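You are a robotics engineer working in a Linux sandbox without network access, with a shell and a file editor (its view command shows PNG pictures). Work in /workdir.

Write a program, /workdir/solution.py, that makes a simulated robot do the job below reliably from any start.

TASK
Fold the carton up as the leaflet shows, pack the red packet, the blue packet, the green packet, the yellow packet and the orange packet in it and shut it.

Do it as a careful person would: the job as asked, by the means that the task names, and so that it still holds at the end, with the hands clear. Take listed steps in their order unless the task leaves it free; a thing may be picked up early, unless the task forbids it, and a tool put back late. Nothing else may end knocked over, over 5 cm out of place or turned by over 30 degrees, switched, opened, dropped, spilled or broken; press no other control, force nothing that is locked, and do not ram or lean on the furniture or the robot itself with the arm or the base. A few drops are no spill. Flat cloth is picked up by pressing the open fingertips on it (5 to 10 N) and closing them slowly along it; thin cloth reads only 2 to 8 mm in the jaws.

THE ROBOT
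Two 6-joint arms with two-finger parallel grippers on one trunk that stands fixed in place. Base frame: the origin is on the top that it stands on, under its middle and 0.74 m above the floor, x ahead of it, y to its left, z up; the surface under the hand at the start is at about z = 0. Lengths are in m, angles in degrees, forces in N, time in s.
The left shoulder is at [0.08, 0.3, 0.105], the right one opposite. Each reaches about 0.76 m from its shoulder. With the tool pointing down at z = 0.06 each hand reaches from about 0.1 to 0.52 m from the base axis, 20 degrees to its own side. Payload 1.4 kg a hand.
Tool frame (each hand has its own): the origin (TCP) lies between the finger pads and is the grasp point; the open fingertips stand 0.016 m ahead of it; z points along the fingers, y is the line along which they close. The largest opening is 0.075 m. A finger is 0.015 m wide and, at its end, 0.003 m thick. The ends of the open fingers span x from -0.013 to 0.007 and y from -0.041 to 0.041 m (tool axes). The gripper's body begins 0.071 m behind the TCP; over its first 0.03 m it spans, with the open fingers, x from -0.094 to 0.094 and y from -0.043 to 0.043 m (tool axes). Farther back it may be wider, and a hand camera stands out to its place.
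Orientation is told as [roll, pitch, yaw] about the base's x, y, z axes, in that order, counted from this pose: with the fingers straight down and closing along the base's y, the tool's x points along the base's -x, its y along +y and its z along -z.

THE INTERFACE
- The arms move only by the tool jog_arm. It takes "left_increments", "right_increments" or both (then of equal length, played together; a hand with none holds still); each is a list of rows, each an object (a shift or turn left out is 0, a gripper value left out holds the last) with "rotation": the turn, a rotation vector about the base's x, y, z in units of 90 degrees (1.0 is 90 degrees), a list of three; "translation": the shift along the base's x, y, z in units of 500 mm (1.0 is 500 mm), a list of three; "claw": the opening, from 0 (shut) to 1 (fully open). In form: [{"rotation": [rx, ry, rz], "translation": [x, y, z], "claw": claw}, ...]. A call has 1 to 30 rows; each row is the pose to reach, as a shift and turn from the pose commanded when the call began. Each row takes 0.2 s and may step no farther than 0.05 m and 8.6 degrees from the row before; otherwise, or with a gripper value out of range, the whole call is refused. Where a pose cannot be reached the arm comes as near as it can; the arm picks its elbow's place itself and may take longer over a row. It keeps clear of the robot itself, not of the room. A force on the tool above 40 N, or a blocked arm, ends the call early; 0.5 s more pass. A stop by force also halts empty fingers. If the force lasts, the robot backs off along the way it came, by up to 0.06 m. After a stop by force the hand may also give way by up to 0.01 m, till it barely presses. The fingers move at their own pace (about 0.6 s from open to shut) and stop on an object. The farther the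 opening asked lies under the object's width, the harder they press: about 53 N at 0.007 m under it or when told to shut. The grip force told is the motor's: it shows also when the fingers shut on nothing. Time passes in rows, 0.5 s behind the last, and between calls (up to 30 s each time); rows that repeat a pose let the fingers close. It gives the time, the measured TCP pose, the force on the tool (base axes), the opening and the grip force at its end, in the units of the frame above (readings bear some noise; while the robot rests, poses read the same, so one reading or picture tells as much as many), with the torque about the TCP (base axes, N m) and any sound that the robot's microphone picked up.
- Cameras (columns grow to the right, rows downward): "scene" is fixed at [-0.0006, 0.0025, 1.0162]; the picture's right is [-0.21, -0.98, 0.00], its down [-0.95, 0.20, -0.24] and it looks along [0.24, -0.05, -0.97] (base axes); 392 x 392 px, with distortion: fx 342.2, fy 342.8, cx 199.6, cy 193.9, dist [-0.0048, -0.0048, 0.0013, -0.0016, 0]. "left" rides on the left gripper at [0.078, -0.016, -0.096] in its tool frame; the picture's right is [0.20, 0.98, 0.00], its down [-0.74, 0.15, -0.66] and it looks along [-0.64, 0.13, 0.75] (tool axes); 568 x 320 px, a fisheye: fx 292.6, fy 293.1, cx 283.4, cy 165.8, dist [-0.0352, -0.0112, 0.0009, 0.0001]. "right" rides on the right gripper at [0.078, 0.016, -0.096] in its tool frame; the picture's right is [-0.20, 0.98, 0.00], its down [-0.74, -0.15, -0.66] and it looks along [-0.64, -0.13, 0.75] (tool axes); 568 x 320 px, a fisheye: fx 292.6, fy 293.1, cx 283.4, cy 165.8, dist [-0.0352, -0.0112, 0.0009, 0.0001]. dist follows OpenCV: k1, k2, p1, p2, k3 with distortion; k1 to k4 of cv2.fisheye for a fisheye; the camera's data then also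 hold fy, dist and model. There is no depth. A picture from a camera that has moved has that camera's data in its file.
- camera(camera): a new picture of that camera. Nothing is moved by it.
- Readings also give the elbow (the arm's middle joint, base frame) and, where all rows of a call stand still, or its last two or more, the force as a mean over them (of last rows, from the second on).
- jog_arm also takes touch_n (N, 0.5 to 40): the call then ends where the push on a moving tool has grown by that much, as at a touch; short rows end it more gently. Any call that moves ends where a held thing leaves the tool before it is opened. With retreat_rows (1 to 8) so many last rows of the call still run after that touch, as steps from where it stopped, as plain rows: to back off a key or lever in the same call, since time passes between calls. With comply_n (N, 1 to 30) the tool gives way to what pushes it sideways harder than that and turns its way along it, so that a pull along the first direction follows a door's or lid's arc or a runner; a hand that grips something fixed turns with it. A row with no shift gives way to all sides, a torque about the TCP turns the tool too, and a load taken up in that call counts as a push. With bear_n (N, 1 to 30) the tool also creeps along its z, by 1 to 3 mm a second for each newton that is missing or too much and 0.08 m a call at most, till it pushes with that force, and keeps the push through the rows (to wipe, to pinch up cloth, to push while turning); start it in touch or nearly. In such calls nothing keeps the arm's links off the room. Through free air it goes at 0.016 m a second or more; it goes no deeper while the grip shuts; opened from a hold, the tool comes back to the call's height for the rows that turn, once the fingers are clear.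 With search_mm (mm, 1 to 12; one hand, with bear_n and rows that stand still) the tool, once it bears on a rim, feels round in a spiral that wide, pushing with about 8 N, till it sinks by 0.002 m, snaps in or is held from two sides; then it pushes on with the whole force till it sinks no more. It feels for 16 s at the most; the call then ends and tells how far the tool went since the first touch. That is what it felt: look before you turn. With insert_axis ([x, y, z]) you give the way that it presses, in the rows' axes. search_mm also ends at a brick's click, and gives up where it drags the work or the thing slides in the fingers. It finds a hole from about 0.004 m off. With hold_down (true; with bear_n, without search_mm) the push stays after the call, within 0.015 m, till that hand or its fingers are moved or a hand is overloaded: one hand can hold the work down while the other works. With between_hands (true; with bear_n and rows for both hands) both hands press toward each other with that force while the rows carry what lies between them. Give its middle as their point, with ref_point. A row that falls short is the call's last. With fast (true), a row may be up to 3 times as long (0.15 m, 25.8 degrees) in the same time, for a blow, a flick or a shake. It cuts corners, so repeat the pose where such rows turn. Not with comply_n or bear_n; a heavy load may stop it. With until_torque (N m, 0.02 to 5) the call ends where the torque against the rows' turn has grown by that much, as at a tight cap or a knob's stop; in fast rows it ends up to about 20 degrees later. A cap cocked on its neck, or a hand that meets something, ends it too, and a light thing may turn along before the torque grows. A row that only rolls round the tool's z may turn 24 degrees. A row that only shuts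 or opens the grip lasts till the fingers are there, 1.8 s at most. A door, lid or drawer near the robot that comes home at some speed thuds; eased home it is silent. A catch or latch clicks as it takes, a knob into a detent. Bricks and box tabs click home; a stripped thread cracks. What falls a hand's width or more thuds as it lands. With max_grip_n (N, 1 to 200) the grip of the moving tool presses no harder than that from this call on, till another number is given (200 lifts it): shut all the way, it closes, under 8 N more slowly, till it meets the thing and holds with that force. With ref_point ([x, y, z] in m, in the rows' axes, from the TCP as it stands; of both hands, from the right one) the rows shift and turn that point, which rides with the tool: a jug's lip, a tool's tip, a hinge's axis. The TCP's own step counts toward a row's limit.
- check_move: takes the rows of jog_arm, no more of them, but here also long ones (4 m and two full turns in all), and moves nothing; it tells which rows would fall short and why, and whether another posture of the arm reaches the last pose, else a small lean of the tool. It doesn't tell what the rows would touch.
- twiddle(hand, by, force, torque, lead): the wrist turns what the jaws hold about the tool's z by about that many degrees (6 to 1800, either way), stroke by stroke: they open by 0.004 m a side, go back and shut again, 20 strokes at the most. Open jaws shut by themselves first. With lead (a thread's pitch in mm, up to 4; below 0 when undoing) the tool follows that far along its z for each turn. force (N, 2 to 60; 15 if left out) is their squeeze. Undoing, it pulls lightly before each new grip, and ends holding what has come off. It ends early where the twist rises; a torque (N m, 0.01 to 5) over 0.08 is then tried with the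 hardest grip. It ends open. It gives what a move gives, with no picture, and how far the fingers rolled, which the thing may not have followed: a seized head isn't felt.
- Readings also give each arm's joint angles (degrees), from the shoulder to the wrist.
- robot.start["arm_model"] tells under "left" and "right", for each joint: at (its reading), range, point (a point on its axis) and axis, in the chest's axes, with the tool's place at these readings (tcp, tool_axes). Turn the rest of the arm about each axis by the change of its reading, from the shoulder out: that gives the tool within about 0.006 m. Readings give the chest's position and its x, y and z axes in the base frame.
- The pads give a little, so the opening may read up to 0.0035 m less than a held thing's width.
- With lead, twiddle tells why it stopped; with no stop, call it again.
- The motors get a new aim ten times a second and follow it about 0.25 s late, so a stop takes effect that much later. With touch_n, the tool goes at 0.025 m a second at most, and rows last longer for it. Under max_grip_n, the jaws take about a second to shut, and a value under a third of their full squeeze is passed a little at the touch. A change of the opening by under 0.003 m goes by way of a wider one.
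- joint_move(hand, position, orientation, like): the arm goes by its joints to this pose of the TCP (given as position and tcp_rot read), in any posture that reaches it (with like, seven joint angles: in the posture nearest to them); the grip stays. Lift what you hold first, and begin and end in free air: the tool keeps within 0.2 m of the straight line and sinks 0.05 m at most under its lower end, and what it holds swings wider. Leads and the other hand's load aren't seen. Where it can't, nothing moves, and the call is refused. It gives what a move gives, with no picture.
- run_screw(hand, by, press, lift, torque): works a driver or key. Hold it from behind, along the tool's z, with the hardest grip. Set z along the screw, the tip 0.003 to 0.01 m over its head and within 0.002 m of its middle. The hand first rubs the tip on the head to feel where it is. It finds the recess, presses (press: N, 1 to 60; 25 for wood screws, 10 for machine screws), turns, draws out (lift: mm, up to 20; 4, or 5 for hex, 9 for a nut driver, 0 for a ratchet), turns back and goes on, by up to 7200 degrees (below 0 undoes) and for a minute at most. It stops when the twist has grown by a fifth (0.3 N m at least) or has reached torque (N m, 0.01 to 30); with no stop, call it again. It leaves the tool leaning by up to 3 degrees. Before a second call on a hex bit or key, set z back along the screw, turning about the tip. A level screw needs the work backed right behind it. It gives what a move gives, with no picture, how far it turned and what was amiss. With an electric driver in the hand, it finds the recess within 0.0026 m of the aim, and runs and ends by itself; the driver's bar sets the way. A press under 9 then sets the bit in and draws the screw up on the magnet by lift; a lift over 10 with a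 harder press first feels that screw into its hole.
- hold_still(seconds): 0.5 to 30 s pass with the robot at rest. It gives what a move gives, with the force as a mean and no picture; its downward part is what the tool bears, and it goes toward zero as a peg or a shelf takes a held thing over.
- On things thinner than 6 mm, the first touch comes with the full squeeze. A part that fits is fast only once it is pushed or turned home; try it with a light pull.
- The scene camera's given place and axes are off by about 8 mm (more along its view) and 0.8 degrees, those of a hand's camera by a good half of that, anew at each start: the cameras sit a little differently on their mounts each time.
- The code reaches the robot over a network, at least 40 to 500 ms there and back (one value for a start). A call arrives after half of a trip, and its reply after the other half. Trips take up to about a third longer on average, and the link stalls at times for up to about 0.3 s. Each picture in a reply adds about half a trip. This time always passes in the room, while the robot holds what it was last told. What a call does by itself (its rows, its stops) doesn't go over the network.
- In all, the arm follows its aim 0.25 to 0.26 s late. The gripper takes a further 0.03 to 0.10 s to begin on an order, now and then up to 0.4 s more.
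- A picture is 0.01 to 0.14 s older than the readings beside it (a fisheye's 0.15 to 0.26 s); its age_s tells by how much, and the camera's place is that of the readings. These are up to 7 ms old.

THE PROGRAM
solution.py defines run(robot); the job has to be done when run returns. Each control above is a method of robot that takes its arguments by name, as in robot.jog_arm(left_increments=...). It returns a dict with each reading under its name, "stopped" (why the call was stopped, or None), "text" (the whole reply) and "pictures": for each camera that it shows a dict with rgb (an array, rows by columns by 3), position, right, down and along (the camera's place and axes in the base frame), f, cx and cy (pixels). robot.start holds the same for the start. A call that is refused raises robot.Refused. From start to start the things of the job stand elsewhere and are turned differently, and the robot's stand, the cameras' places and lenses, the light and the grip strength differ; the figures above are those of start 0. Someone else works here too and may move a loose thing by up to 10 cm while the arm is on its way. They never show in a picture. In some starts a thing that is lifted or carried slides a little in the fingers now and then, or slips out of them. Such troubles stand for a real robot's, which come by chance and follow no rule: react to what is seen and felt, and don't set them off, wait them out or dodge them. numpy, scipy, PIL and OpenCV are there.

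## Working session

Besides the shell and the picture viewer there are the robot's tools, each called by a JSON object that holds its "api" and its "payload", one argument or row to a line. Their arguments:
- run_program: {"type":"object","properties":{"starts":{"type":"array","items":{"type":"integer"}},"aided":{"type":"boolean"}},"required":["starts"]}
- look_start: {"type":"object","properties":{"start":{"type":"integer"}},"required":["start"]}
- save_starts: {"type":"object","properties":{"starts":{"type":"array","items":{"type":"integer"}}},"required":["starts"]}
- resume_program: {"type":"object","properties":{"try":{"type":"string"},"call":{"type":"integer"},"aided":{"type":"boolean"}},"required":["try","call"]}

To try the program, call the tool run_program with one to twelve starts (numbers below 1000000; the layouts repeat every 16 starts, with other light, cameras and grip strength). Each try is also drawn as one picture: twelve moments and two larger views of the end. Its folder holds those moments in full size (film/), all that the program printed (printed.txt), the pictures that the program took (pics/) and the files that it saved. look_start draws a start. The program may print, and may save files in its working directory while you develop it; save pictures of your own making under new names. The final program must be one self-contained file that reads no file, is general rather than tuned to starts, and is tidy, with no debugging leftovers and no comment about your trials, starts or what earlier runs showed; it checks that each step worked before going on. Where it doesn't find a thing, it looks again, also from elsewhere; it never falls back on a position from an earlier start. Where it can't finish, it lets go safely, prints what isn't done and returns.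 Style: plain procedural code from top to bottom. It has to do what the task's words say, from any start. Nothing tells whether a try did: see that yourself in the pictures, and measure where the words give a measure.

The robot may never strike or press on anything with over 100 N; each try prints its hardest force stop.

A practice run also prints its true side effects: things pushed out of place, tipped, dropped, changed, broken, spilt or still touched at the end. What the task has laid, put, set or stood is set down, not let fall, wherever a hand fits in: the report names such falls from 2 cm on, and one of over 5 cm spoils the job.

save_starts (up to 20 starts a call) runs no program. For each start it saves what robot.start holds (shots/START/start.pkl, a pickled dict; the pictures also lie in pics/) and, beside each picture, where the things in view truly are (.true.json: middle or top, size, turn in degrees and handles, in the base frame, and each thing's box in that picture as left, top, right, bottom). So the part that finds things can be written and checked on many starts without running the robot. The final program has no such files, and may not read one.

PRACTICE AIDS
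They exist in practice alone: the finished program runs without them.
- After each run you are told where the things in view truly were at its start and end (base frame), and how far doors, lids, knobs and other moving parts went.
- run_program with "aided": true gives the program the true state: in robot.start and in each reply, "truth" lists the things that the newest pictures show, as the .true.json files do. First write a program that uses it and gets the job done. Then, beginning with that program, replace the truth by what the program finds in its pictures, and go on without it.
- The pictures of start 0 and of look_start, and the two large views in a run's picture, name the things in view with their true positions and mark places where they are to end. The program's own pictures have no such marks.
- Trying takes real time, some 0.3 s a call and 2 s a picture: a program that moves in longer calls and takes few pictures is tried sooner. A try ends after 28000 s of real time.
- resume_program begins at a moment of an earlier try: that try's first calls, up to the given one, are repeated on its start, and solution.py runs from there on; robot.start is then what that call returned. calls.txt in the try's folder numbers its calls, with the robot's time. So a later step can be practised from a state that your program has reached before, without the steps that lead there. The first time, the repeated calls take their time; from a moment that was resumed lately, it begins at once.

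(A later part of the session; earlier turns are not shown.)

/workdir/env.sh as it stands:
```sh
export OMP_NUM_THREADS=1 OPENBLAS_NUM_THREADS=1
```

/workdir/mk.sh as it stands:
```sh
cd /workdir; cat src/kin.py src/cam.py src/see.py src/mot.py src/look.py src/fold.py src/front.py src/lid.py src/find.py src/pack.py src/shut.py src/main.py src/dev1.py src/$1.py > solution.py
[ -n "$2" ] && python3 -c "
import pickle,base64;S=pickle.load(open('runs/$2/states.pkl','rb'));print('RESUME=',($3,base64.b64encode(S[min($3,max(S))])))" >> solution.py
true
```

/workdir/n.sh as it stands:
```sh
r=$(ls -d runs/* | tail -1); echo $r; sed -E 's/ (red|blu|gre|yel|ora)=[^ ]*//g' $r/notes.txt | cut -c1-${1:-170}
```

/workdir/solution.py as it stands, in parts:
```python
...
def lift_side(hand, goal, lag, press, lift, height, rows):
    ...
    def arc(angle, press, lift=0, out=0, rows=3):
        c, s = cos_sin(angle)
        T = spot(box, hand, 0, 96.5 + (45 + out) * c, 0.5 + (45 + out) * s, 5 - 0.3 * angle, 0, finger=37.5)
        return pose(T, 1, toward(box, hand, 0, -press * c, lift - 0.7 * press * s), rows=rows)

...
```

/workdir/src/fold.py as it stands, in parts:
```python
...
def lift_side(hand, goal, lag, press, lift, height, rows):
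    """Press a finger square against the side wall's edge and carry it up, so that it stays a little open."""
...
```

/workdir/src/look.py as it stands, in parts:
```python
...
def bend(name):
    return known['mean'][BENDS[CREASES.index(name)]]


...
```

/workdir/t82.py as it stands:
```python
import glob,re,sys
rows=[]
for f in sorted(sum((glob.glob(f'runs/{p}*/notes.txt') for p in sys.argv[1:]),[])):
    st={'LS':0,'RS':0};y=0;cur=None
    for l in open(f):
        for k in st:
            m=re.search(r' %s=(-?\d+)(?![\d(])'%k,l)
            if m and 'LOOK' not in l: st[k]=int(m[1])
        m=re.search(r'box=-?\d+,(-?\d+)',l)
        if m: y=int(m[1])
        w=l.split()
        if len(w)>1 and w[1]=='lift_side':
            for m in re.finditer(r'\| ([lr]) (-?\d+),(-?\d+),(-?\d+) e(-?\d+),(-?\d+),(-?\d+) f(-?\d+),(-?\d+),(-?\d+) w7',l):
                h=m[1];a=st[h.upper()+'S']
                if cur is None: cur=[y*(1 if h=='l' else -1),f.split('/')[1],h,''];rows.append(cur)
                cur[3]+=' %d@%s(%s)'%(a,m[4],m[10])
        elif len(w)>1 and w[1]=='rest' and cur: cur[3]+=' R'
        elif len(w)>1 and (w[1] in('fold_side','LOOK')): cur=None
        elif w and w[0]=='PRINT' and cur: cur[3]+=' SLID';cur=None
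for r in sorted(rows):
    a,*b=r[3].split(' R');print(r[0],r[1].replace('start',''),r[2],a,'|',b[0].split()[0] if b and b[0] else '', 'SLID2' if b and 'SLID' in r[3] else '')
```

{"api": "run_program", "payload": {
  "starts": [4000,4001,4002,4003,4006,4007,4011,3008,3022],
  "aided": true
}}

```text
start 4000: the program ran to its end; ended at 201 s after 75 calls; force stops 0; side effects: none; picture: runs/094_start4000/film.png
truly, at the start (base frame, m): carton middle [0.17, -0.045, 0.002], turned -119.0 degrees; red packet middle [0.272, 0.208, 0.019], turned 167.0 degrees; carton inside top [0.172, -0.046, 0.003], turned -119.0 degrees; blue packet middle [0.343, 0.248, 0.018], turned 167.0 degrees; green packet middle [0.297, 0.315, 0.019], turned 167.0 degrees; yellow packet middle [0.265, -0.42, 0.018], turned 93.0 degrees; orange packet middle [0.343, -0.375, 0.018], turned 93.0 degrees; left order board middle [0.314, 0.255, 0.005], turned 77.0 degrees; carton lid flap middle [0.391, -0.169, 0.002], turned to 0.0 degrees (shut 90.0, open 0.0); right order board middle [0.304, -0.398, 0.005], turned 3.0 degrees; carton right lid wing middle [0.271, -0.226, 0.002], turned to 0.0 degrees (shut 90.0, open 0.0); carton lid middle [0.322, -0.13, 0.002], turned to -0.0 degrees (shut 90.0, open 0.0); carton back wall middle [0.248, -0.089, 0.002], turned to -0.0 degrees (shut 90.0, open 0.0); carton left lid wing middle [0.377, -0.036, 0.002], turned to 0.0 degrees (shut 90.0, open 0.0); orange t-shirt middle [0.411, 0.579, 0.035], its own corners (two of the hem, then the upper outer ends) [[0.383, 0.545, 0.006], [0.394, 0.603, 0.005], [0.379, 0.665, 0.005], [0.448, 0.531, 0.005]], the middle of its top edge [0.427, 0.635, 0.026], 20% lying open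; blue washing tub middle [0.4, 0.58, 0.035], turned -90.0 degrees
truly, at the end (base frame, m): carton middle [0.187, -0.025, 0.002], turned -90.0 degrees; red packet middle [0.272, 0.208, 0.019], turned 167.0 degrees; carton inside top [0.189, -0.025, 0.003], turned -90.0 degrees; blue packet middle [0.343, 0.248, 0.018], turned 167.0 degrees; green packet middle [0.297, 0.315, 0.019], turned 167.0 degrees; yellow packet middle [0.265, -0.42, 0.018], turned 93.0 degrees; orange packet middle [0.343, -0.375, 0.018], turned 93.0 degrees; carton right side middle [0.188, -0.123, 0.024], turned to 84.6 degrees (shut 90.0, open 0.0); carton right back ear middle [0.276, -0.129, 0.023], turned to -12.9 degrees (shut 90.0, open 0.0); carton right front ear middle [0.097, -0.13, 0.023], turned to -13.0 degrees (shut 90.0, open 0.0); carton back wall middle [0.277, -0.024, 0.002], turned to 0.1 degrees (shut 90.0, open 0.0); carton front wall middle [0.098, -0.025, 0.002], turned to 0.0 degrees (shut 90.0, open 0.0); left order board middle [0.314, 0.255, 0.005], turned 77.0 degrees; carton wall top middle [0.072, -0.025, 0.002], turned to 0.0 degrees (shut 90.0, open 0.0); carton left side middle [0.187, 0.075, 0.024], turned to 81.3 degrees (shut 90.0, open 0.0); carton right lid wing middle [0.364, -0.133, 0.002], turned to 0.2 degrees (shut 90.0, open 0.0)
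truly, parts that move: carton lid flap turns from 90 (shut) to 0 (open) degrees: 0 at the start, 0 to 0.3 on the way, 0.3 at the end; carton right lid wing turns from 90 (shut) to 0 (open) degrees: 0 at the start, 0 to 0.2 on the way, 0.2 at the end; carton lid turns from 90 (shut) to 0 (open) degrees: -0 at the start, -0 to -0 on the way, 0 at the end; carton back wall turns from 90 (shut) to 0 (open) degrees: -0 at the start, -0 to 0.1 on the way, 0.1 at the end; carton left lid wing turns from 90 (shut) to 0 (open) degrees: 0 at the start, 0 to 0.3 on the way, 0.3 at the end; carton left side turns from 90 (shut) to 0 (open) degrees: 0 at the start, 0 to 155.5 on the way, 81.3 at the end; carton left front ear turns from 90 (shut) to 0 (open) degrees: -0 at the start, -61.4 to -0 on the way, -30 at the end; carton left back ear turns from 90 (shut) to 0 (open) degrees: 0 at the start, -61.3 to 0 on the way, -30 at the end

start 4001: the program ran to its end; ended at 198 s after 79 calls; force stops 0; side effects: none; picture: runs/094_start4001/film.png
truly, at the start (base frame, m): carton middle [0.185, -0.067, 0.002], turned -95.0 degrees; red packet middle [0.277, 0.331, 0.019], turned 22.0 degrees; carton inside top [0.187, -0.067, 0.003], turned -95.0 degrees; blue packet middle [0.242, 0.258, 0.018], turned 22.0 degrees; green packet middle [0.318, 0.229, 0.019], turned 22.0 degrees; yellow packet middle [0.325, -0.398, 0.018], turned 168.0 degrees; orange packet middle [0.302, -0.312, 0.018], turned 168.0 degrees; right order board middle [0.314, -0.355, 0.005], turned 78.0 degrees; carton right lid wing middle [0.351, -0.19, 0.002], turned to 0.0 degrees (shut 90.0, open 0.0); left order board middle [0.27, 0.269, 0.005], turned -68.0 degrees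; carton right back ear middle [0.263, -0.193, 0.002], turned to 0.0 degrees (shut 90.0, open 0.0); carton lid flap middle [0.437, -0.089, 0.002], turned to 0.0 degrees (shut 90.0, open 0.0); carton lid middle [0.358, -0.082, 0.002], turned to -0.0 degrees (shut 90.0, open 0.0); carton right side middle [0.175, -0.185, 0.002], turned to 0.0 degrees (shut 90.0, open 0.0); carton leaflet middle [0.573, 0.071, 0.133], turned -97.0 degrees; carton back wall middle [0.274, -0.074, 0.002], turned to -0.0 degrees (shut 90.0, open 0.0)
truly, at the end (base frame, m): carton middle [0.18, -0.026, 0.002], turned -89.0 degrees; red packet middle [0.277, 0.331, 0.019], turned 22.0 degrees; carton inside top [0.182, -0.026, 0.003], turned -89.0 degrees; blue packet middle [0.242, 0.258, 0.018], turned 22.0 degrees; green packet middle [0.318, 0.229, 0.019], turned 22.0 degrees; yellow packet middle [0.325, -0.398, 0.018], turned 168.0 degrees; orange packet middle [0.302, -0.312, 0.018], turned 168.0 degrees; carton right side middle [0.182, -0.125, 0.024], turned to 84.6 degrees (shut 90.0, open 0.0); carton right back ear middle [0.271, -0.129, 0.023], turned to -12.4 degrees (shut 90.0, open 0.0); carton right front ear middle [0.092, -0.133, 0.023], turned to -12.4 degrees (shut 90.0, open 0.0); carton back wall middle [0.27, -0.025, 0.002], turned to 0.1 degrees (shut 90.0, open 0.0); left order board middle [0.27, 0.269, 0.005], turned -68.0 degrees; carton front wall middle [0.091, -0.028, 0.002], turned to 0.0 degrees (shut 90.0, open 0.0); carton wall top middle [0.065, -0.029, 0.002], turned to -0.0 degrees (shut 90.0, open 0.0); carton left side middle [0.178, 0.074, 0.024], turned to 80.6 degrees (shut 90.0, open 0.0); carton right lid wing middle [0.359, -0.132, 0.002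], turned to 0.2 degrees (shut 90.0, open 0.0)
truly, parts that move: carton right lid wing turns from 90 (shut) to 0 (open) degrees: 0 at the start, 0 to 0.2 on the way, 0.2 at the end; carton right back ear turns from 90 (shut) to 0 (open) degrees: 0 at the start, -28.6 to 0.1 on the way, -12.4 at the end; carton lid flap turns from 90 (shut) to 0 (open) degrees: 0 at the start, 0 to 0.4 on the way, 0.4 at the end; carton lid turns from 90 (shut) to 0 (open) degrees: -0 at the start, -0 to -0 on the way, 0 at the end; carton right side turns from 90 (shut) to 0 (open) degrees: 0 at the start, 0 to 146.9 on the way, 84.6 at the end; carton back wall turns from 90 (shut) to 0 (open) degrees: -0 at the start, -0 to 0.1 on the way, 0.1 at the end; carton left side turns from 90 (shut) to 0 (open) degrees: 0 at the start, 0 to 147.9 on the way, 80.6 at the end; carton left back ear turns from 90 (shut) to 0 (open) degrees: 0 at the start, -32.7 to 0 on the way, -14.2 at the end

start 4002: the program ran to its end; ended at 231 s after 82 calls; force stops 0; side effects: none; picture: runs/094_start4002/film.png
truly, at the start (base frame, m): carton middle [0.186, -0.055, 0.002], turned -77.0 degrees; red packet middle [0.377, 0.264, 0.019], turned -55.0 degrees; carton inside top [0.188, -0.055, 0.003], turned -77.0 degrees; blue packet middle [0.298, 0.282, 0.018], turned -55.0 degrees; green packet middle [0.287, 0.201, 0.019], turned -55.0 degrees; yellow packet middle [0.268, -0.389, 0.018], turned 110.0 degrees; orange packet middle [0.33, -0.324, 0.018], turned 110.0 degrees; left order board middle [0.315, 0.257, 0.005], turned -145.0 degrees; right order board middle [0.299, -0.357, 0.005], turned 20.0 degrees; carton right lid wing middle [0.382, -0.122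, 0.002], turned to 0.0 degrees (shut 90.0, open 0.0); carton right back ear middle [0.299, -0.152, 0.002], turned to 0.0 degrees (shut 90.0, open 0.0); carton left lid wing middle [0.334, 0.09, 0.002], turned to 0.0 degrees (shut 90.0, open 0.0); carton right side middle [0.212, -0.171, 0.002], turned to 0.0 degrees (shut 90.0, open 0.0); carton leaflet middle [0.577, -0.096, 0.133], turned -92.0 degrees; carton left back ear middle [0.246, 0.08, 0.002], turned to 0.0 degrees (shut 90.0, open 0.0); orange t-shirt middle [0.411, 0.579, 0.035], its own corners (two of the hem, then the upper outer ends) [[0.383, 0.545, 0.006], [0.394, 0.603, 0.005], [0.379, 0.665, 0.005], [0.448, 0.531, 0.005]], the middle of its top edge [0.427, 0.635, 0.026], 20% lying open
truly, at the end (base frame, m): carton middle [0.178, -0.039, 0.002], turned -87.0 degrees; red packet middle [0.377, 0.264, 0.019], turned -55.0 degrees; carton inside top [0.179, -0.039, 0.003], turned -87.0 degrees; blue packet middle [0.298, 0.282, 0.018], turned -55.0 degrees; green packet middle [0.287, 0.201, 0.019], turned -55.0 degrees; yellow packet middle [0.268, -0.389, 0.018], turned 110.0 degrees; orange packet middle [0.33, -0.324, 0.018], turned 110.0 degrees; carton right side middle [0.182, -0.137, 0.024], turned to 86.3 degrees (shut 90.0, open 0.0); carton right back ear middle [0.27, -0.141, 0.023], turned to -18.3 degrees (shut 90.0, open 0.0); carton right front ear middle [0.092, -0.15, 0.023], turned to -18.2 degrees (shut 90.0, open 0.0); carton back wall middle [0.267, -0.035, 0.002], turned to 0.0 degrees (shut 90.0, open 0.0); carton front wall middle [0.088, -0.043, 0.002], turned to 0.0 degrees (shut 90.0, open 0.0); left order board middle [0.315, 0.257, 0.005], turned -145.0 degrees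; carton wall top middle [0.063, -0.044, 0.002], turned to -0.0 degrees (shut 90.0, open 0.0); carton left side middle [0.173, 0.064, 0.023], turned to 74.1 degrees (shut 90.0, open 0.0); carton inner wall middle [0.037, -0.046, 0.002], turned to -0.0 degrees (shut 90.0, open 0.0)
truly, parts that move: carton right lid wing turns from 90 (shut) to 0 (open) degrees: 0 at the start, 0 to 0.2 on the way, 0.2 at the end; carton right back ear turns from 90 (shut) to 0 (open) degrees: 0 at the start, -40.9 to 0.1 on the way, -18.3 at the end; carton left lid wing turns from 90 (shut) to 0 (open) degrees: 0 at the start, 0 to 0.3 on the way, 0.3 at the end; carton right side turns from 90 (shut) to 0 (open) degrees: 0 at the start, 0 to 149.9 on the way, 86.3 at the end; carton left back ear turns from 90 (shut) to 0 (open) degrees: 0 at the start, -29.7 to 0 on the way, -13 at the end; carton left side turns from 90 (shut) to 0 (open) degrees: 0 at the start, 0 to 147.2 on the way, 74.1 at the end; carton left front ear turns from 90 (shut) to 0 (open) degrees: -0 at the start, -29.8 to 0.2 on the way, -13 at the end; carton back wall turns from 90 (shut) to 0 (open) degrees: -0 at the start, -0 to 0.1 on the way, 0 at the end

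start 4003: the program ran to its end; ended at 238 s after 90 calls; force stops 0; side effects: none; picture: runs/094_start4003/film.png
truly, at the start (base frame, m): carton middle [0.185, 0.024, 0.002], turned -78.0 degrees; red packet middle [0.404, 0.298, 0.019], turned -106.0 degrees; carton inside top [0.186, 0.024, 0.003], turned -78.0 degrees; blue packet middle [0.368, 0.371, 0.018], turned -106.0 degrees; green packet middle [0.298, 0.329, 0.019], turned -106.0 degrees; yellow packet middle [0.288, -0.279, 0.018], turned -33.0 degrees; orange packet middle [0.277, -0.368, 0.018], turned -33.0 degrees; left order board middle [0.36, 0.342, 0.005], turned 164.0 degrees; right order board middle [0.282, -0.324, 0.005], turned -123.0 degrees; carton left lid wing middle [0.334, 0.167, 0.002], turned to 0.0 degrees (shut 90.0, open 0.0); carton left back ear middle [0.247, 0.159, 0.002], turned to 0.0 degrees (shut 90.0, open 0.0); carton lid flap middle [0.432, 0.076, 0.002], turned to 0.0 degrees (shut 90.0, open 0.0); carton lid middle [0.354, 0.06, 0.002], turned to -0.0 degrees (shut 90.0, open 0.0); carton right back ear middle [0.296, -0.074, 0.002], turned to 0.0 degrees (shut 90.0, open 0.0); carton right lid wing middle [0.379, -0.046, 0.002], turned to 0.0 degrees (shut 90.0, open 0.0); carton right side middle [0.209, -0.093, 0.002], turned to 0.0 degrees (shut 90.0, open 0.0)
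truly, at the end (base frame, m): carton middle [0.184, 0.023, 0.002], turned -88.0 degrees; red packet middle [0.404, 0.298, 0.019], turned -106.0 degrees; carton inside top [0.185, 0.023, 0.003], turned -88.0 degrees; blue packet middle [0.368, 0.371, 0.018], turned -106.0 degrees; green packet middle [0.298, 0.329, 0.019], turned -106.0 degrees; yellow packet middle [0.288, -0.279, 0.018], turned -33.0 degrees; orange packet middle [0.277, -0.368, 0.018], turned -33.0 degrees; carton right side middle [0.188, -0.075, 0.024], turned to 85.2 degrees (shut 90.0, open 0.0); carton right back ear middle [0.276, -0.078, 0.023], turned to -14.9 degrees (shut 90.0, open 0.0); carton right front ear middle [0.097, -0.086, 0.023], turned to -14.9 degrees (shut 90.0, open 0.0); carton back wall middle [0.273, 0.027, 0.002], turned to 0.1 degrees (shut 90.0, open 0.0); left order board middle [0.36, 0.342, 0.005], turned 164.0 degrees; carton right lid wing middle [0.364, -0.078, 0.002], turned to 0.2 degrees (shut 90.0, open 0.0); carton front wall middle [0.095, 0.02, 0.002], turned to 0.1 degrees (shut 90.0, open 0.0); carton left back ear middle [0.266, 0.136, 0.022], turned to -20.2 degrees (shut 90.0, open 0.0); carton wall top middle [0.069, 0.019, 0.002], turned to -0.0 degrees (shut 90.0, open 0.0)
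truly, parts that move: carton left lid wing turns from 90 (shut) to 0 (open) degrees: 0 at the start, 0 to 0.2 on the way, 0.2 at the end; carton left back ear turns from 90 (shut) to 0 (open) degrees: 0 at the start, -44.7 to 0.1 on the way, -20.2 at the end; carton lid flap turns from 90 (shut) to 0 (open) degrees: 0 at the start, 0 to 0 on the way, 0 at the end; carton lid turns from 90 (shut) to 0 (open) degrees: -0 at the start, -0.1 to -0 on the way, -0 at the end; carton right back ear turns from 90 (shut) to 0 (open) degrees: 0 at the start, -34.2 to 0.2 on the way, -14.9 at the end; carton right lid wing turns from 90 (shut) to 0 (open) degrees: 0 at the start, 0 to 0.2 on the way, 0.2 at the end; carton right side turns from 90 (shut) to 0 (open) degrees: 0 at the start, 0 to 148.2 on the way, 85.2 at the end; carton left side turns from 90 (shut) to 0 (open) degrees: 0 at the start, 0 to 150.8 on the way, 78.9 at the end

start 4006: the program ran to its end; ended at 224 s after 90 calls; force stops 0; side effects: none; picture: runs/094_start4006/film.png
truly, at the start (base frame, m): carton middle [0.171, -0.059, 0.002], turned -94.0 degrees; red packet middle [0.337, 0.302, 0.019], turned -28.0 degrees; carton inside top [0.173, -0.06, 0.003], turned -94.0 degrees; blue packet middle [0.259, 0.282, 0.018], turned -28.0 degrees; green packet middle [0.285, 0.205, 0.019], turned -28.0 degrees; yellow packet middle [0.287, -0.288, 0.018], turned 12.0 degrees; orange packet middle [0.343, -0.358, 0.018], turned 12.0 degrees; right order board middle [0.315, -0.323, 0.005], turned -78.0 degrees; left order board middle [0.285, 0.268, 0.005], turned -118.0 degrees; carton right lid wing middle [0.338, -0.181, 0.002], turned to 0.0 degrees (shut 90.0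, open 0.0); carton right back ear middle [0.25, -0.185, 0.002], turned to 0.0 degrees (shut 90.0, open 0.0); carton lid flap middle [0.423, -0.079, 0.002], turned to 0.0 degrees (shut 90.0, open 0.0); carton lid middle [0.344, -0.073, 0.002], turned to -0.0 degrees (shut 90.0, open 0.0); carton left lid wing middle [0.355, 0.036, 0.002], turned to 0.0 degrees (shut 90.0, open 0.0); carton right side middle [0.162, -0.178, 0.002], turned to 0.0 degrees (shut 90.0, open 0.0); carton back wall middle [0.26, -0.066, 0.002], turned to -0.0 degrees (shut 90.0, open 0.0)
truly, at the end (base frame, m): carton middle [0.184, -0.031, 0.002], turned -87.0 degrees; red packet middle [0.337, 0.302, 0.019], turned -28.0 degrees; carton inside top [0.186, -0.031, 0.003], turned -87.0 degrees; blue packet middle [0.259, 0.282, 0.018], turned -28.0 degrees; green packet middle [0.285, 0.205, 0.019], turned -28.0 degrees; yellow packet middle [0.287, -0.288, 0.018], turned 12.0 degrees; orange packet middle [0.343, -0.358, 0.018], turned 12.0 degrees; carton right side middle [0.19, -0.129, 0.024], turned to 86.4 degrees (shut 90.0, open 0.0); carton right back ear middle [0.277, -0.133, 0.023], turned to -20.6 degrees (shut 90.0, open 0.0); carton right front ear middle [0.1, -0.144, 0.023], turned to -20.6 degrees (shut 90.0, open 0.0); carton back wall middle [0.273, -0.026, 0.002], turned to 0.1 degrees (shut 90.0, open 0.0); left order board middle [0.285, 0.268, 0.005], turned -118.0 degrees; carton front wall middle [0.095, -0.036, 0.002], turned to 0.1 degrees (shut 90.0, open 0.0); carton wall top middle [0.069, -0.038, 0.002], turned to -0.0 degrees (shut 90.0, open 0.0); carton left side middle [0.178, 0.071, 0.023], turned to 74.3 degrees (shut 90.0, open 0.0); carton inner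 wall middle [0.044, -0.039, 0.002], turned to -0.0 degrees (shut 90.0, open 0.0)
truly, parts that move: carton right lid wing turns from 90 (shut) to 0 (open) degrees: 0 at the start, 0 to 0.2 on the way, 0.2 at the end; carton right back ear turns from 90 (shut) to 0 (open) degrees: 0 at the start, -45.3 to 0.1 on the way, -20.6 at the end; carton lid flap turns from 90 (shut) to 0 (open) degrees: 0 at the start, 0 to 0 on the way, 0 at the end; carton lid turns from 90 (shut) to 0 (open) degrees: -0 at the start, -0.1 to -0 on the way, -0.1 at the end; carton left lid wing turns from 90 (shut) to 0 (open) degrees: 0 at the start, 0 to 0.2 on the way, 0.2 at the end; carton right side turns from 90 (shut) to 0 (open) degrees: 0 at the start, 0 to 150.9 on the way, 86.4 at the end; carton back wall turns from 90 (shut) to 0 (open) degrees: -0 at the start, -0 to 0.1 on the way, 0.1 at the end; carton left side turns from 90 (shut) to 0 (open) degrees: 0 at the start, 0 to 148.6 on the way, 74.3 at the end

start 4007: the program ran to its end; ended at 306 s after 94 calls; force stops 0; side effects: none; picture: runs/094_start4007/film.png
truly, at the start (base frame, m): carton middle [0.213, -0.088, 0.002], turned -56.0 degrees; red packet middle [0.311, 0.195, 0.019], turned -168.0 degrees; carton inside top [0.214, -0.087, 0.003], turned -56.0 degrees; blue packet middle [0.358, 0.261, 0.018], turned -168.0 degrees; green packet middle [0.288, 0.303, 0.019], turned -168.0 degrees; yellow packet middle [0.37, -0.449, 0.018], turned -115.0 degrees; orange packet middle [0.281, -0.452, 0.018], turned -115.0 degrees; left order board middle [0.329, 0.255, 0.005], turned 102.0 degrees; right order board middle [0.326, -0.451, 0.005], turned 155.0 degrees; carton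 left lid wing middle [0.299, 0.1, 0.002], turned to 0.0 degrees (shut 90.0, open 0.0); carton lid flap middle [0.423, 0.053, 0.002], turned to 0.0 degrees (shut 90.0, open 0.0); carton right front ear middle [0.203, -0.238, 0.002], turned to -0.0 degrees (shut 90.0, open 0.0); orange t-shirt middle [0.411, 0.579, 0.035], its own corners (two of the hem, then the upper outer ends) [[0.383, 0.545, 0.006], [0.394, 0.603, 0.005], [0.379, 0.665, 0.005], [0.448, 0.531, 0.005]], the middle of its top edge [0.427, 0.635, 0.026], 20% lying open; blue washing tub middle [0.4, 0.58, 0.035], turned -90.0 degrees; carton lid middle [0.357, 0.008, 0.002], turned to -0.0 degrees (shut 90.0, open 0.0); carton left back ear middle [0.22, 0.06, 0.002], turned to 0.0 degrees (shut 90.0, open 0.0)
truly, at the end (base frame, m): carton middle [0.184, -0.032, 0.002], turned -86.0 degrees; red packet middle [0.311, 0.195, 0.019], turned -168.0 degrees; carton inside top [0.185, -0.032, 0.003], turned -86.0 degrees; blue packet middle [0.358, 0.261, 0.018], turned -168.0 degrees; green packet middle [0.288, 0.303, 0.019], turned -168.0 degrees; yellow packet middle [0.37, -0.449, 0.018], turned -115.0 degrees; orange packet middle [0.281, -0.452, 0.018], turned -115.0 degrees; carton right side middle [0.191, -0.129, 0.024], turned to 86.7 degrees (shut 90.0, open 0.0); carton right back ear middle [0.279, -0.131, 0.023], turned to -19.1 degrees (shut 90.0, open 0.0); carton right front ear middle [0.102, -0.145, 0.023], turned to -19.1 degrees (shut 90.0, open 0.0); carton back wall middle [0.273, -0.025, 0.002], turned to 0.1 degrees (shut 90.0, open 0.0); carton front wall middle [0.095, -0.039, 0.002], turned to 0.0 degrees (shut 90.0, open 0.0); left order board middle [0.329, 0.255,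 0.005], turned 102.0 degrees; carton wall top middle [0.069, -0.041, 0.002], turned to 0.0 degrees (shut 90.0, open 0.0); carton left side middle [0.176, 0.07, 0.024], turned to 76.2 degrees (shut 90.0, open 0.0); carton right lid wing middle [0.367, -0.127, 0.002], turned to 0.6 degrees (shut 90.0, open 0.0)
truly, parts that move: carton left lid wing turns from 90 (shut) to 0 (open) degrees: 0 at the start, 0 to 0.5 on the way, 0.4 at the end; carton lid flap turns from 90 (shut) to 0 (open) degrees: 0 at the start, 0 to 0.6 on the way, 0.6 at the end; carton right front ear turns from 90 (shut) to 0 (open) degrees: -0 at the start, -42.1 to 0.1 on the way, -19.1 at the end; carton lid turns from 90 (shut) to 0 (open) degrees: -0 at the start, -0.1 to 0.1 on the way, -0.1 at the end; carton left back ear turns from 90 (shut) to 0 (open) degrees: 0 at the start, -33.7 to 0.2 on the way, -14.9 at the end; carton left side turns from 90 (shut) to 0 (open) degrees: 0 at the start, 0 to 148.1 on the way, 76.2 at the end; carton right side turns from 90 (shut) to 0 (open) degrees: 0 at the start, 0 to 150.1 on the way, 86.7 at the end; carton back wall turns from 90 (shut) to 0 (open) degrees: -0 at the start, -0.1 to 0.1 on the way, 0.1 at the end

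start 4011: the program ran to its end; ended at 226 s after 87 calls; force stops 0; side effects: none; picture: runs/094_start4011/film.png
truly, at the start (base frame, m): carton middle [0.194, -0.05, 0.002], turned -86.0 degrees; red packet middle [0.275, 0.243, 0.019], turned 123.0 degrees; blue packet middle [0.354, 0.223, 0.018], turned 123.0 degrees; green packet middle [0.367, 0.304, 0.019], turned 123.0 degrees; yellow packet middle [0.346, -0.395, 0.018], turned -164.0 degrees; orange packet middle [0.286, -0.329, 0.018], turned -164.0 degrees; left order board middle [0.338, 0.248, 0.005], turned 33.0 degrees; right order board middle [0.316, -0.362, 0.005], turned 106.0 degrees; carton right lid wing middle [0.376, -0.147, 0.002], turned to 0.0 degrees (shut 90.0, open 0.0); carton right back ear middle [0.29, -0.163, 0.002], turned to 0.0 degrees (shut 90.0, open 0.0); carton left lid wing middle [0.363, 0.07, 0.002], turned to 0.0 degrees (shut 90.0, open 0.0); carton right side middle [0.201, -0.168, 0.002], turned to 0.0 degrees (shut 90.0, open 0.0); carton left back ear middle [0.275, 0.075, 0.002], turned to 0.0 degrees (shut 90.0, open 0.0); carton leaflet middle [0.64, -0.144, 0.133], turned -87.0 degrees; carton lid middle [0.367, -0.039, 0.002], turned to -0.0 degrees (shut 90.0, open 0.0); carton lid flap middle [0.446, -0.034, 0.002], turned to 0.0 degrees (shut 90.0, open 0.0)
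truly, at the end (base frame, m): carton middle [0.184, -0.034, 0.002], turned -89.0 degrees; red packet middle [0.275, 0.243, 0.019], turned 123.0 degrees; carton inside top [0.185, -0.034, 0.003], turned -89.0 degrees; blue packet middle [0.354, 0.223, 0.018], turned 123.0 degrees; green packet middle [0.367, 0.304, 0.019], turned 123.0 degrees; yellow packet middle [0.346, -0.395, 0.018], turned -164.0 degrees; orange packet middle [0.286, -0.329, 0.018], turned -164.0 degrees; carton right side middle [0.185, -0.132, 0.024], turned to 86.4 degrees (shut 90.0, open 0.0); carton right back ear middle [0.273, -0.139, 0.023], turned to -19.4 degrees (shut 90.0, open 0.0); carton back wall middle [0.273, -0.033, 0.002], turned to 0.1 degrees (shut 90.0, open 0.0); carton right front ear middle [0.095, -0.143, 0.023], turned to -19.4 degrees (shut 90.0, open 0.0); carton front wall middle [0.094, -0.036, 0.002], turned to 0.0 degrees (shut 90.0, open 0.0); left order board middle [0.338, 0.248, 0.005], turned 33.0 degrees; carton left side middle [0.182, 0.068, 0.023], turned to 74.9 degrees (shut 90.0, open 0.0); carton wall top middle [0.068, -0.036, 0.002], turned to -0.0 degrees (shut 90.0, open 0.0); carton right lid wing middle [0.361, -0.14, 0.002], turned to 0.1 degrees (shut 90.0, open 0.0)
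truly, parts that move: carton right lid wing turns from 90 (shut) to 0 (open) degrees: 0 at the start, 0 to 0.1 on the way, 0.1 at the end; carton right back ear turns from 90 (shut) to 0 (open) degrees: 0 at the start, -42.9 to 0.1 on the way, -19.4 at the end; carton left lid wing turns from 90 (shut) to 0 (open) degrees: 0 at the start, 0 to 0.2 on the way, 0.2 at the end; carton right side turns from 90 (shut) to 0 (open) degrees: 0 at the start, 0 to 150.3 on the way, 86.4 at the end; carton left back ear turns from 90 (shut) to 0 (open) degrees: 0 at the start, -28 to 0 on the way, -12 at the end; carton lid turns from 90 (shut) to 0 (open) degrees: -0 at the start, -0 to -0 on the way, -0 at the end; carton lid flap turns from 90 (shut) to 0 (open) degrees: 0 at the start, 0 to 0 on the way, 0 at the end; carton left side turns from 90 (shut) to 0 (open) degrees: 0 at the start, 0 to 146.8 on the way, 74.9 at the end

start 3008: the program ran to its end; ended at 234 s after 89 calls; force stops 0; side effects: none; picture: runs/094_start3008/film.png
truly, at the start (base frame, m): carton middle [0.17, -0.045, 0.002], turned -119.0 degrees; red packet middle [0.272, 0.208, 0.019], turned 167.0 degrees; carton inside top [0.172, -0.046, 0.003], turned -119.0 degrees; blue packet middle [0.343, 0.248, 0.018], turned 167.0 degrees; green packet middle [0.297, 0.315, 0.019], turned 167.0 degrees; yellow packet middle [0.265, -0.42, 0.018], turned 93.0 degrees; orange packet middle [0.343, -0.375, 0.018], turned 93.0 degrees; left order board middle [0.314, 0.255, 0.005], turned 77.0 degrees; carton lid flap middle [0.391, -0.169, 0.002], turned to 0.0 degrees (shut 90.0, open 0.0); right order board middle [0.304, -0.398, 0.005], turned 3.0 degrees; carton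 right lid wing middle [0.271, -0.226, 0.002], turned to 0.0 degrees (shut 90.0, open 0.0); carton lid middle [0.322, -0.13, 0.002], turned to -0.0 degrees (shut 90.0, open 0.0); carton back wall middle [0.248, -0.089, 0.002], turned to -0.0 degrees (shut 90.0, open 0.0); carton left lid wing middle [0.377, -0.036, 0.002], turned to 0.0 degrees (shut 90.0, open 0.0); orange t-shirt middle [0.411, 0.579, 0.035], its own corners (two of the hem, then the upper outer ends) [[0.383, 0.545, 0.006], [0.394, 0.603, 0.005], [0.379, 0.665, 0.005], [0.448, 0.531, 0.005]], the middle of its top edge [0.427, 0.635, 0.026], 20% lying open; blue washing tub middle [0.4, 0.58, 0.035], turned -90.0 degrees
truly, at the end (base frame, m): carton middle [0.183, -0.02, 0.002], turned -91.0 degrees; red packet middle [0.272, 0.208, 0.019], turned 167.0 degrees; carton inside top [0.184, -0.02, 0.003], turned -91.0 degrees; blue packet middle [0.343, 0.248, 0.018], turned 167.0 degrees; green packet middle [0.297, 0.315, 0.019], turned 167.0 degrees; yellow packet middle [0.265, -0.42, 0.018], turned 93.0 degrees; orange packet middle [0.343, -0.375, 0.018], turned 93.0 degrees; carton right side middle [0.18, -0.118, 0.024], turned to 87.9 degrees (shut 90.0, open 0.0); carton right back ear middle [0.266, -0.131, 0.024], turned to -26.8 degrees (shut 90.0, open 0.0); carton right front ear middle [0.091, -0.128, 0.024], turned to -26.8 degrees (shut 90.0, open 0.0); carton back wall middle [0.272, -0.023, 0.002], turned to 0.1 degrees (shut 90.0, open 0.0); left order board middle [0.314, 0.255, 0.005], turned 77.0 degrees; carton front wall middle [0.093, -0.018, 0.002], turned to 0.0 degrees (shut 90.0, open 0.0); carton wall top middle [0.068, -0.017, 0.002], turned to -0.0 degrees (shut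 90.0, open 0.0); carton right lid wing middle [0.356, -0.134, 0.002], turned to 0.2 degrees (shut 90.0, open 0.0); carton left side middle [0.185, 0.082, 0.024], turned to 76.0 degrees (shut 90.0, open 0.0)
truly, parts that move: carton lid flap turns from 90 (shut) to 0 (open) degrees: 0 at the start, 0 to 0.4 on the way, 0.4 at the end; carton right lid wing turns from 90 (shut) to 0 (open) degrees: 0 at the start, 0 to 0.3 on the way, 0.2 at the end; carton lid turns from 90 (shut) to 0 (open) degrees: -0 at the start, -0 to -0 on the way, 0 at the end; carton back wall turns from 90 (shut) to 0 (open) degrees: -0 at the start, -0 to 0.1 on the way, 0.1 at the end; carton left lid wing turns from 90 (shut) to 0 (open) degrees: 0 at the start, 0 to 0.2 on the way, 0.2 at the end; carton left side turns from 90 (shut) to 0 (open) degrees: 0 at the start, 0 to 149.4 on the way, 76 at the end; carton left front ear turns from 90 (shut) to 0 (open) degrees: -0 at the start, -38.9 to -0 on the way, -16.9 at the end; carton left back ear turns from 90 (shut) to 0 (open) degrees: 0 at the start, -38.9 to 0.1 on the way, -16.9 at the end

start 3022: the program ran to its end; ended at 218 s after 80 calls; force stops 0; side effects: none; picture: runs/094_start3022/film.png
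truly, at the start (base frame, m): carton middle [0.174, 0.03, 0.002], turned -79.0 degrees; red packet middle [0.285, 0.284, 0.019], turned -143.0 degrees; carton inside top [0.175, 0.031, 0.003], turned -79.0 degrees; blue packet middle [0.299, 0.364, 0.018], turned -143.0 degrees; green packet middle [0.218, 0.371, 0.019], turned -143.0 degrees; yellow packet middle [0.359, -0.34, 0.018], turned 177.0 degrees; orange packet middle [0.323, -0.258, 0.018], turned 177.0 degrees; right order board middle [0.341, -0.299, 0.005], turned 87.0 degrees; left order board middle [0.276, 0.346, 0.005], turned 127.0 degrees; carton left lid wing middle [0.325, 0.172, 0.002], turned to 0.0 degrees (shut 90.0, open 0.0); carton left back ear middle [0.237, 0.165, 0.002], turned to 0.0 degrees (shut 90.0, open 0.0); carton lid flap middle [0.421, 0.081, 0.002], turned to 0.0 degrees (shut 90.0, open 0.0); carton leaflet middle [0.6, 0.142, 0.133], turned -80.0 degrees; carton lid middle [0.343, 0.065, 0.002], turned to -0.0 degrees (shut 90.0, open 0.0); carton right back ear middle [0.284, -0.069, 0.002], turned to 0.0 degrees (shut 90.0, open 0.0); carton right lid wing middle [0.368, -0.041, 0.002], turned to 0.0 degrees (shut 90.0, open 0.0)
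truly, at the end (base frame, m): carton middle [0.168, 0.025, 0.002], turned -90.0 degrees; red packet middle [0.285, 0.284, 0.019], turned -143.0 degrees; carton inside top [0.17, 0.025, 0.003], turned -90.0 degrees; blue packet middle [0.299, 0.364, 0.018], turned -143.0 degrees; green packet middle [0.218, 0.371, 0.019], turned -143.0 degrees; yellow packet middle [0.359, -0.34, 0.018], turned 177.0 degrees; orange packet middle [0.323, -0.258, 0.018], turned 177.0 degrees; carton right side middle [0.168, -0.073, 0.024], turned to 85.9 degrees (shut 90.0, open 0.0); carton right back ear middle [0.255, -0.08, 0.023], turned to -17.5 degrees (shut 90.0, open 0.0); carton right front ear middle [0.077, -0.081, 0.023], turned to -17.5 degrees (shut 90.0, open 0.0); left order board middle [0.276, 0.346, 0.005], turned 127.0 degrees; carton back wall middle [0.257, 0.025, 0.002], turned to 0.0 degrees (shut 90.0, open 0.0); carton right lid wing middle [0.344, -0.083, 0.002], turned to 0.1 degrees (shut 90.0, open 0.0); carton front wall middle [0.079, 0.025, 0.002], turned to 0.0 degrees (shut 90.0, open 0.0); carton left back ear middle [0.256, 0.133, 0.022], turned to -14.3 degrees (shut 90.0, open 0.0); carton wall top middle [0.053, 0.025, 0.002], turned to -0.0 degrees (shut 90.0, open 0.0)
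truly, parts that move: carton left lid wing turns from 90 (shut) to 0 (open) degrees: 0 at the start, 0 to 0.2 on the way, 0.2 at the end; carton left back ear turns from 90 (shut) to 0 (open) degrees: 0 at the start, -32.6 to 0 on the way, -14.3 at the end; carton lid flap turns from 90 (shut) to 0 (open) degrees: 0 at the start, 0 to 0 on the way, 0 at the end; carton lid turns from 90 (shut) to 0 (open) degrees: -0 at the start, -0.1 to -0 on the way, -0.1 at the end; carton right back ear turns from 90 (shut) to 0 (open) degrees: 0 at the start, -39.7 to 0.1 on the way, -17.5 at the end; carton right lid wing turns from 90 (shut) to 0 (open) degrees: 0 at the start, 0 to 0.1 on the way, 0.1 at the end; carton left side turns from 90 (shut) to 0 (open) degrees: 0 at the start, 0 to 147.8 on the way, 76.9 at the end; carton back wall turns from 90 (shut) to 0 (open) degrees: -0 at the start, -0 to 0.1 on the way, 0 at the end
```

```bash
cd /workdir && . ./env.sh && cp old/solution_092.py solution.py && grep -E 'PRINT|TROUBLE' runs/094*/notes.txt | cut -c6-150; python3 t82.py 094
```

```text
094_start3008/notes.txt:PRINT raising the right side wall: the finger slid off the edge
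094_start3022/notes.txt:PRINT raising the left side wall: the finger slid off the edge
094_start4002/notes.txt:PRINT raising the right side wall: the finger slid off the edge
094_start4003/notes.txt:PRINT raising the left side wall: the finger slid off the edge
094_start4003/notes.txt:PRINT raising the right side wall: the finger slid off the edge
094_start4006/notes.txt:PRINT raising the right side wall: the finger slid off the edge
094_start4007/notes.txt:PRINT raising the right side wall: the finger slid off the edge
094_start4011/notes.txt:PRINT raising the right side wall: the finger slid off the edge
-39 094_4002 l  0@4(15) 24@15(-1) 27@17(1) | 9@19(-1) 
-34 094_4007 l  0@4(14) 26@16(1) | 11@19(0) 
-32 094_4011 l  0@4(14) 24@15(-1) 26@17(0) | 11@17(0) 
-31 094_4006 l  0@4(13) 26@16(-1) | 11@18(0) 
-28 094_4001 l  0@3(12) 29@17(1) | 13@18(0) 
-25 094_3022 r  0@4(12) 29@18(0) | 13@17(0) 
-24 094_4000 l  0@2(12) 34@20(2) | 16@16(0) 
-22 094_4003 r  6@3(13) 44@22(4) | 22@18(0) 
-21 094_3008 l  0@4(12) 29@17(1) | 13@18(0) 
-18 094_4003 r  0@4(12) 6@30(0) SLID |  
19 094_4003 l  2@2(11) 38@21(3) | 19@18(0) 
20 094_4003 l  0@3(11) 2@32(-1) SLID |  
21 094_3008 r  6@3(12) 42@22(3) | 21@17(0) 
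22 094_3008 r  0@3(14) 6@31(0) SLID |  
25 094_3022 l  0@4(12) 5@34(0) SLID |  
25 094_3022 l  5@4(13) 38@22(2) | 19@19(1) 
26 094_4000 r  0@4(13) 34@21(2) | 16@17(0) 
29 094_4001 r  0@4(13) 31@19(1) | 14@17(0) 
31 094_4006 r  5@2(11) 49@25(5) | 24@18(0) 
32 094_4006 r  0@3(10) 5@30(-2) SLID |  
32 094_4007 r  7@4(12) 48@25(1) 50@26(2) 52@27(1) 55@27(2) 59@28(1) | 32@25(0) 
34 094_4011 r  1@3(12) 35@20(2) | 17@18(0) 
35 094_4007 r  0@4(12) 7@32(0) SLID |  
35 094_4011 r  0@3(11) 1@32(-2) SLID |  
39 094_4002 r  3@3(11) 38@22(3) | 19@18(0) 
40 094_4002 r  0@4(12) 3@30(-2) SLID |  
```

```bash
cd /workdir && . ./env.sh && for s in 4002 4003 4006 4007 4011 3008 3022; do echo == $s; grep -B2 'PRINT.*slid' runs/094_start$s/notes.txt | grep lift_side | sed -E 's/ (red|blu|gre|yel|ora)=[^ ]*//g' | cut -c1-160; done; echo; for s in 4000 4001; do grep lift_side runs/094_start$s/notes.txt | tail -3 | head -2| cut -c1-160; done
cat > src/e38.py <<'E'
def main():
    hand='right' if bend('left side')>60 else 'left'
    lift_side(hand, goal=28, lag=18, press=19, lift=2.5, height=0.0155, rows=1)
E
```

```text
== 4002
57 lift_side LS=77 | l 5,49,1 e0,5,-4 f1,-2,15 w0/40 | r 0,-112,4 e-4,-4,0 f1,-2,12 w75/0
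58 lift_side box=177,-39,2,3,0 RS=3 | l 3,46,1 e-2,3,-4 f0,5,17 w0/40 | r 33,-13,30 e29,77,3 f-2,-3,-2 w75/0
== 4003
35 lift_side | l -13,117,3 e-5,5,-1 f1,2,11 w75/0 | r -13,-44,3 e-6,-4,-2 f1,4,14 w0/46
36 lift_side box=183,19,2,2,0 LS=2 | l 18,5,32 e27,-90,6 f-1,4,-1 w75/0 | r -13,-43,1 e-6,-4,-4 f0,-4,17 w0/46
59 lift_side box=183,18,2,2,0 LS=81 | l -8,47,1 e-2,5,-4 f0,-7,12 w0/43 | r -8,-115,4 e-3,-6,0 f0,0,12 w75/0
60 lift_side box=183,21,2,2,0 RS=6 | l -10,46,0 e-4,6,-5 f1,5,18 w0/44 | r 18,-17,30 e24,77,3 f0,-2,0 w75/0
== 4006
59 lift_side LS=78 | l 2,44,1 e1,6,-4 f1,-1,15 w0/42 | r -4,-118,3 e-5,-4,-1 f0,-3,10 w75/0
60 lift_side RS=5 | l 1,42,1 e0,4,-4 f1,5,17 w0/43 | r 29,-20,30 e28,76,4 f-2,-3,-2 w75/0
== 4007
70 lift_side LS=78 | l -8,46,2 e-2,4,-3 f2,-5,12 w0/44 | r -11,-113,4 e-5,-3,0 f1,0,12 w75/0
71 lift_side box=183,-33,2,4,0 RS=7 | l -7,46,0 e-2,6,-5 f2,6,17 w0/44 | r 23,-17,32 e28,76,5 f-1,-2,0 w75/0
== 4011
56 lift_side LS=78 | l -6,47,1 e-3,5,-4 f0,-1,14 w0/46 | r -9,-116,3 e-5,-6,0 f2,0,11 w75/0
57 lift_side box=183,-34,2,1,0 RS=1 | l -6,45,0 e-3,4,-5 f0,4,17 w0/46 | r 25,-5,32 e29,88,5 f-1,-3,-2 w75/0
== 3008
58 lift_side LS=79 | l -3,45,2 e-2,4,-3 f0,-1,14 w0/37 | r -3,-117,3 e-3,-6,0 f1,-2,14 w75/0
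59 lift_side box=182,-21,2,-2,0 RS=6 | l -3,43,1 e-2,3,-4 f0,5,18 w0/37 | r 28,-13,31 e28,80,5 f-1,-2,0 w75/0
== 3022
35 lift_side | l 10,114,4 e-3,4,0 f3,1,12 w75/0 | r 15,-50,-1 e3,-7,-6 f1,-1,14 w0/42
36 lift_side LS=5 | l 42,10,34 e30,-81,8 f-1,3,0 w75/0 | r 14,-48,1 e2,-5,-4 f2,-6,17 w0/42

63 lift_side RS=59 | l -6,45,-1 e-3,5,-6 f1,2,17 w0/41 | r -5,-82,26 e-3,14,1 f-4,-10,2 w75/1
64 lift_side RS=63 | r -5,-80,28 e-3,15,2 f-3,-10,2 w75/0
67 lift_side RS=68 | r -1,-75,27 e-1,13,-4 f-2,-8,1 w75/0
68 lift_side RS=70 | r -1,-74,27 e-1,13,-4 f-2,-8,1 w75/0
```

```bash
cd /workdir && . ./env.sh && sh mk.sh e38 094_start4002 56
```

```text
(no output)
```

{"api": "resume_program", "payload": {
  "try": "094_start4002",
  "call": 56,
  "aided": true
}}

```text
start 4002: the program ran to its end; ended at 150 s after 6 calls; force stops 0; side effects: spares box is still touched; picture: runs/095_start4002/film.png
truly, at the start (base frame, m): carton middle [0.186, -0.055, 0.002], turned -77.0 degrees; red packet middle [0.377, 0.264, 0.019], turned -55.0 degrees; carton inside top [0.188, -0.055, 0.003], turned -77.0 degrees; blue packet middle [0.298, 0.282, 0.018], turned -55.0 degrees; green packet middle [0.287, 0.201, 0.019], turned -55.0 degrees; yellow packet middle [0.268, -0.389, 0.018], turned 110.0 degrees; orange packet middle [0.33, -0.324, 0.018], turned 110.0 degrees; left order board middle [0.315, 0.257, 0.005], turned -145.0 degrees; right order board middle [0.299, -0.357, 0.005], turned 20.0 degrees; carton right lid wing middle [0.382, -0.122, 0.002], turned to 0.0 degrees (shut 90.0, open 0.0); carton right back ear middle [0.299, -0.152, 0.002], turned to 0.0 degrees (shut 90.0, open 0.0); carton left lid wing middle [0.334, 0.09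, 0.002], turned to 0.0 degrees (shut 90.0, open 0.0); carton right side middle [0.212, -0.171, 0.002], turned to 0.0 degrees (shut 90.0, open 0.0); carton leaflet middle [0.577, -0.096, 0.133], turned -92.0 degrees; carton left back ear middle [0.246, 0.08, 0.002], turned to 0.0 degrees (shut 90.0, open 0.0); orange t-shirt middle [0.411, 0.579, 0.035], its own corners (two of the hem, then the upper outer ends) [[0.383, 0.545, 0.006], [0.394, 0.603, 0.005], [0.379, 0.665, 0.005], [0.448, 0.531, 0.005]], the middle of its top edge [0.427, 0.635, 0.026], 20% lying open
truly, at the end (base frame, m): carton middle [0.177, -0.039, 0.002], turned -87.0 degrees; red packet middle [0.377, 0.264, 0.019], turned -55.0 degrees; carton inside top [0.179, -0.039, 0.003], turned -87.0 degrees; blue packet middle [0.298, 0.282, 0.018], turned -55.0 degrees; green packet middle [0.287, 0.201, 0.019], turned -55.0 degrees; yellow packet middle [0.268, -0.389, 0.018], turned 110.0 degrees; orange packet middle [0.33, -0.324, 0.018], turned 110.0 degrees; carton left side middle [0.172, 0.062, 0.024], turned to 77.4 degrees (shut 90.0, open 0.0); carton back wall middle [0.266, -0.035, 0.002], turned to 0.1 degrees (shut 90.0, open 0.0); carton front wall middle [0.088, -0.044, 0.002], turned to 0.0 degrees (shut 90.0, open 0.0); carton left front ear middle [0.081, 0.064, 0.022], turned to -13.1 degrees (shut 90.0, open 0.0); carton left back ear middle [0.26, 0.071, 0.022], turned to -13.1 degrees (shut 90.0, open 0.0); carton right side middle [0.182, -0.158, 0.003], turned to 3.6 degrees (shut 90.0, open 0.0); carton right back ear middle [0.271, -0.154, 0.003], turned to 0.1 degrees (shut 90.0, open 0.0); carton wall top middle [0.062, -0.045, 0.002], turned to 0.0 degrees (shut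 90.0, open 0.0); carton lid middle [0.35, -0.032, 0.002], turned to -0.0 degrees (shut 90.0, open 0.0)
truly, parts that move: carton right lid wing turns from 90 (shut) to 0 (open) degrees: 0 at the start, 0 to 0.2 on the way, 0.2 at the end; carton right back ear turns from 90 (shut) to 0 (open) degrees: 0 at the start, 0 to 0.1 on the way, 0.1 at the end; carton left lid wing turns from 90 (shut) to 0 (open) degrees: 0 at the start, 0 to 0.3 on the way, 0.3 at the end; carton right side turns from 90 (shut) to 0 (open) degrees: 0 at the start, 0 to 3.6 on the way, 3.6 at the end; carton left back ear turns from 90 (shut) to 0 (open) degrees: 0 at the start, -29.7 to 0 on the way, -13.1 at the end; carton left side turns from 90 (shut) to 0 (open) degrees: 0 at the start, 0 to 147.2 on the way, 77.4 at the end; carton left front ear turns from 90 (shut) to 0 (open) degrees: -0 at the start, -29.8 to 0.2 on the way, -13.1 at the end; carton back wall turns from 90 (shut) to 0 (open) degrees: -0 at the start, -0 to 0.1 on the way, 0.1 at the end
```

```bash
cd /workdir && cp old/solution_092.py solution.py; sh n.sh
```

```text
runs/095_start4002
60 lift_side box=177,-40,2,3,0 LB=-13 LF=-13 LS=77 | l 5,48,2 e0,4,-3 f0,-3,12 w0/39 | r 0,-112,4 e-4,-3,0 f1,0,12 w75/0
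61 lift_side box=177,-39,2,3,0 RS=4 | l 3,46,1 e-2,3,-4 f-1,4,17 w0/40 | r 34,-13,30 e30,78,4 f-1,-4,-1 w75/0
TROUBLE the finger slid off the edge
```

```bash
cd /workdir && . ./env.sh && sh mk.sh e38 094_start4002 56 && sed -i 's/5 - 0.3 \* angle, 0, finger/-2 - 0.1 * angle, 0, finger/' solution.py && grep -c -- '-2 - 0.1 \* angle' solution.py
```

```text
1
```

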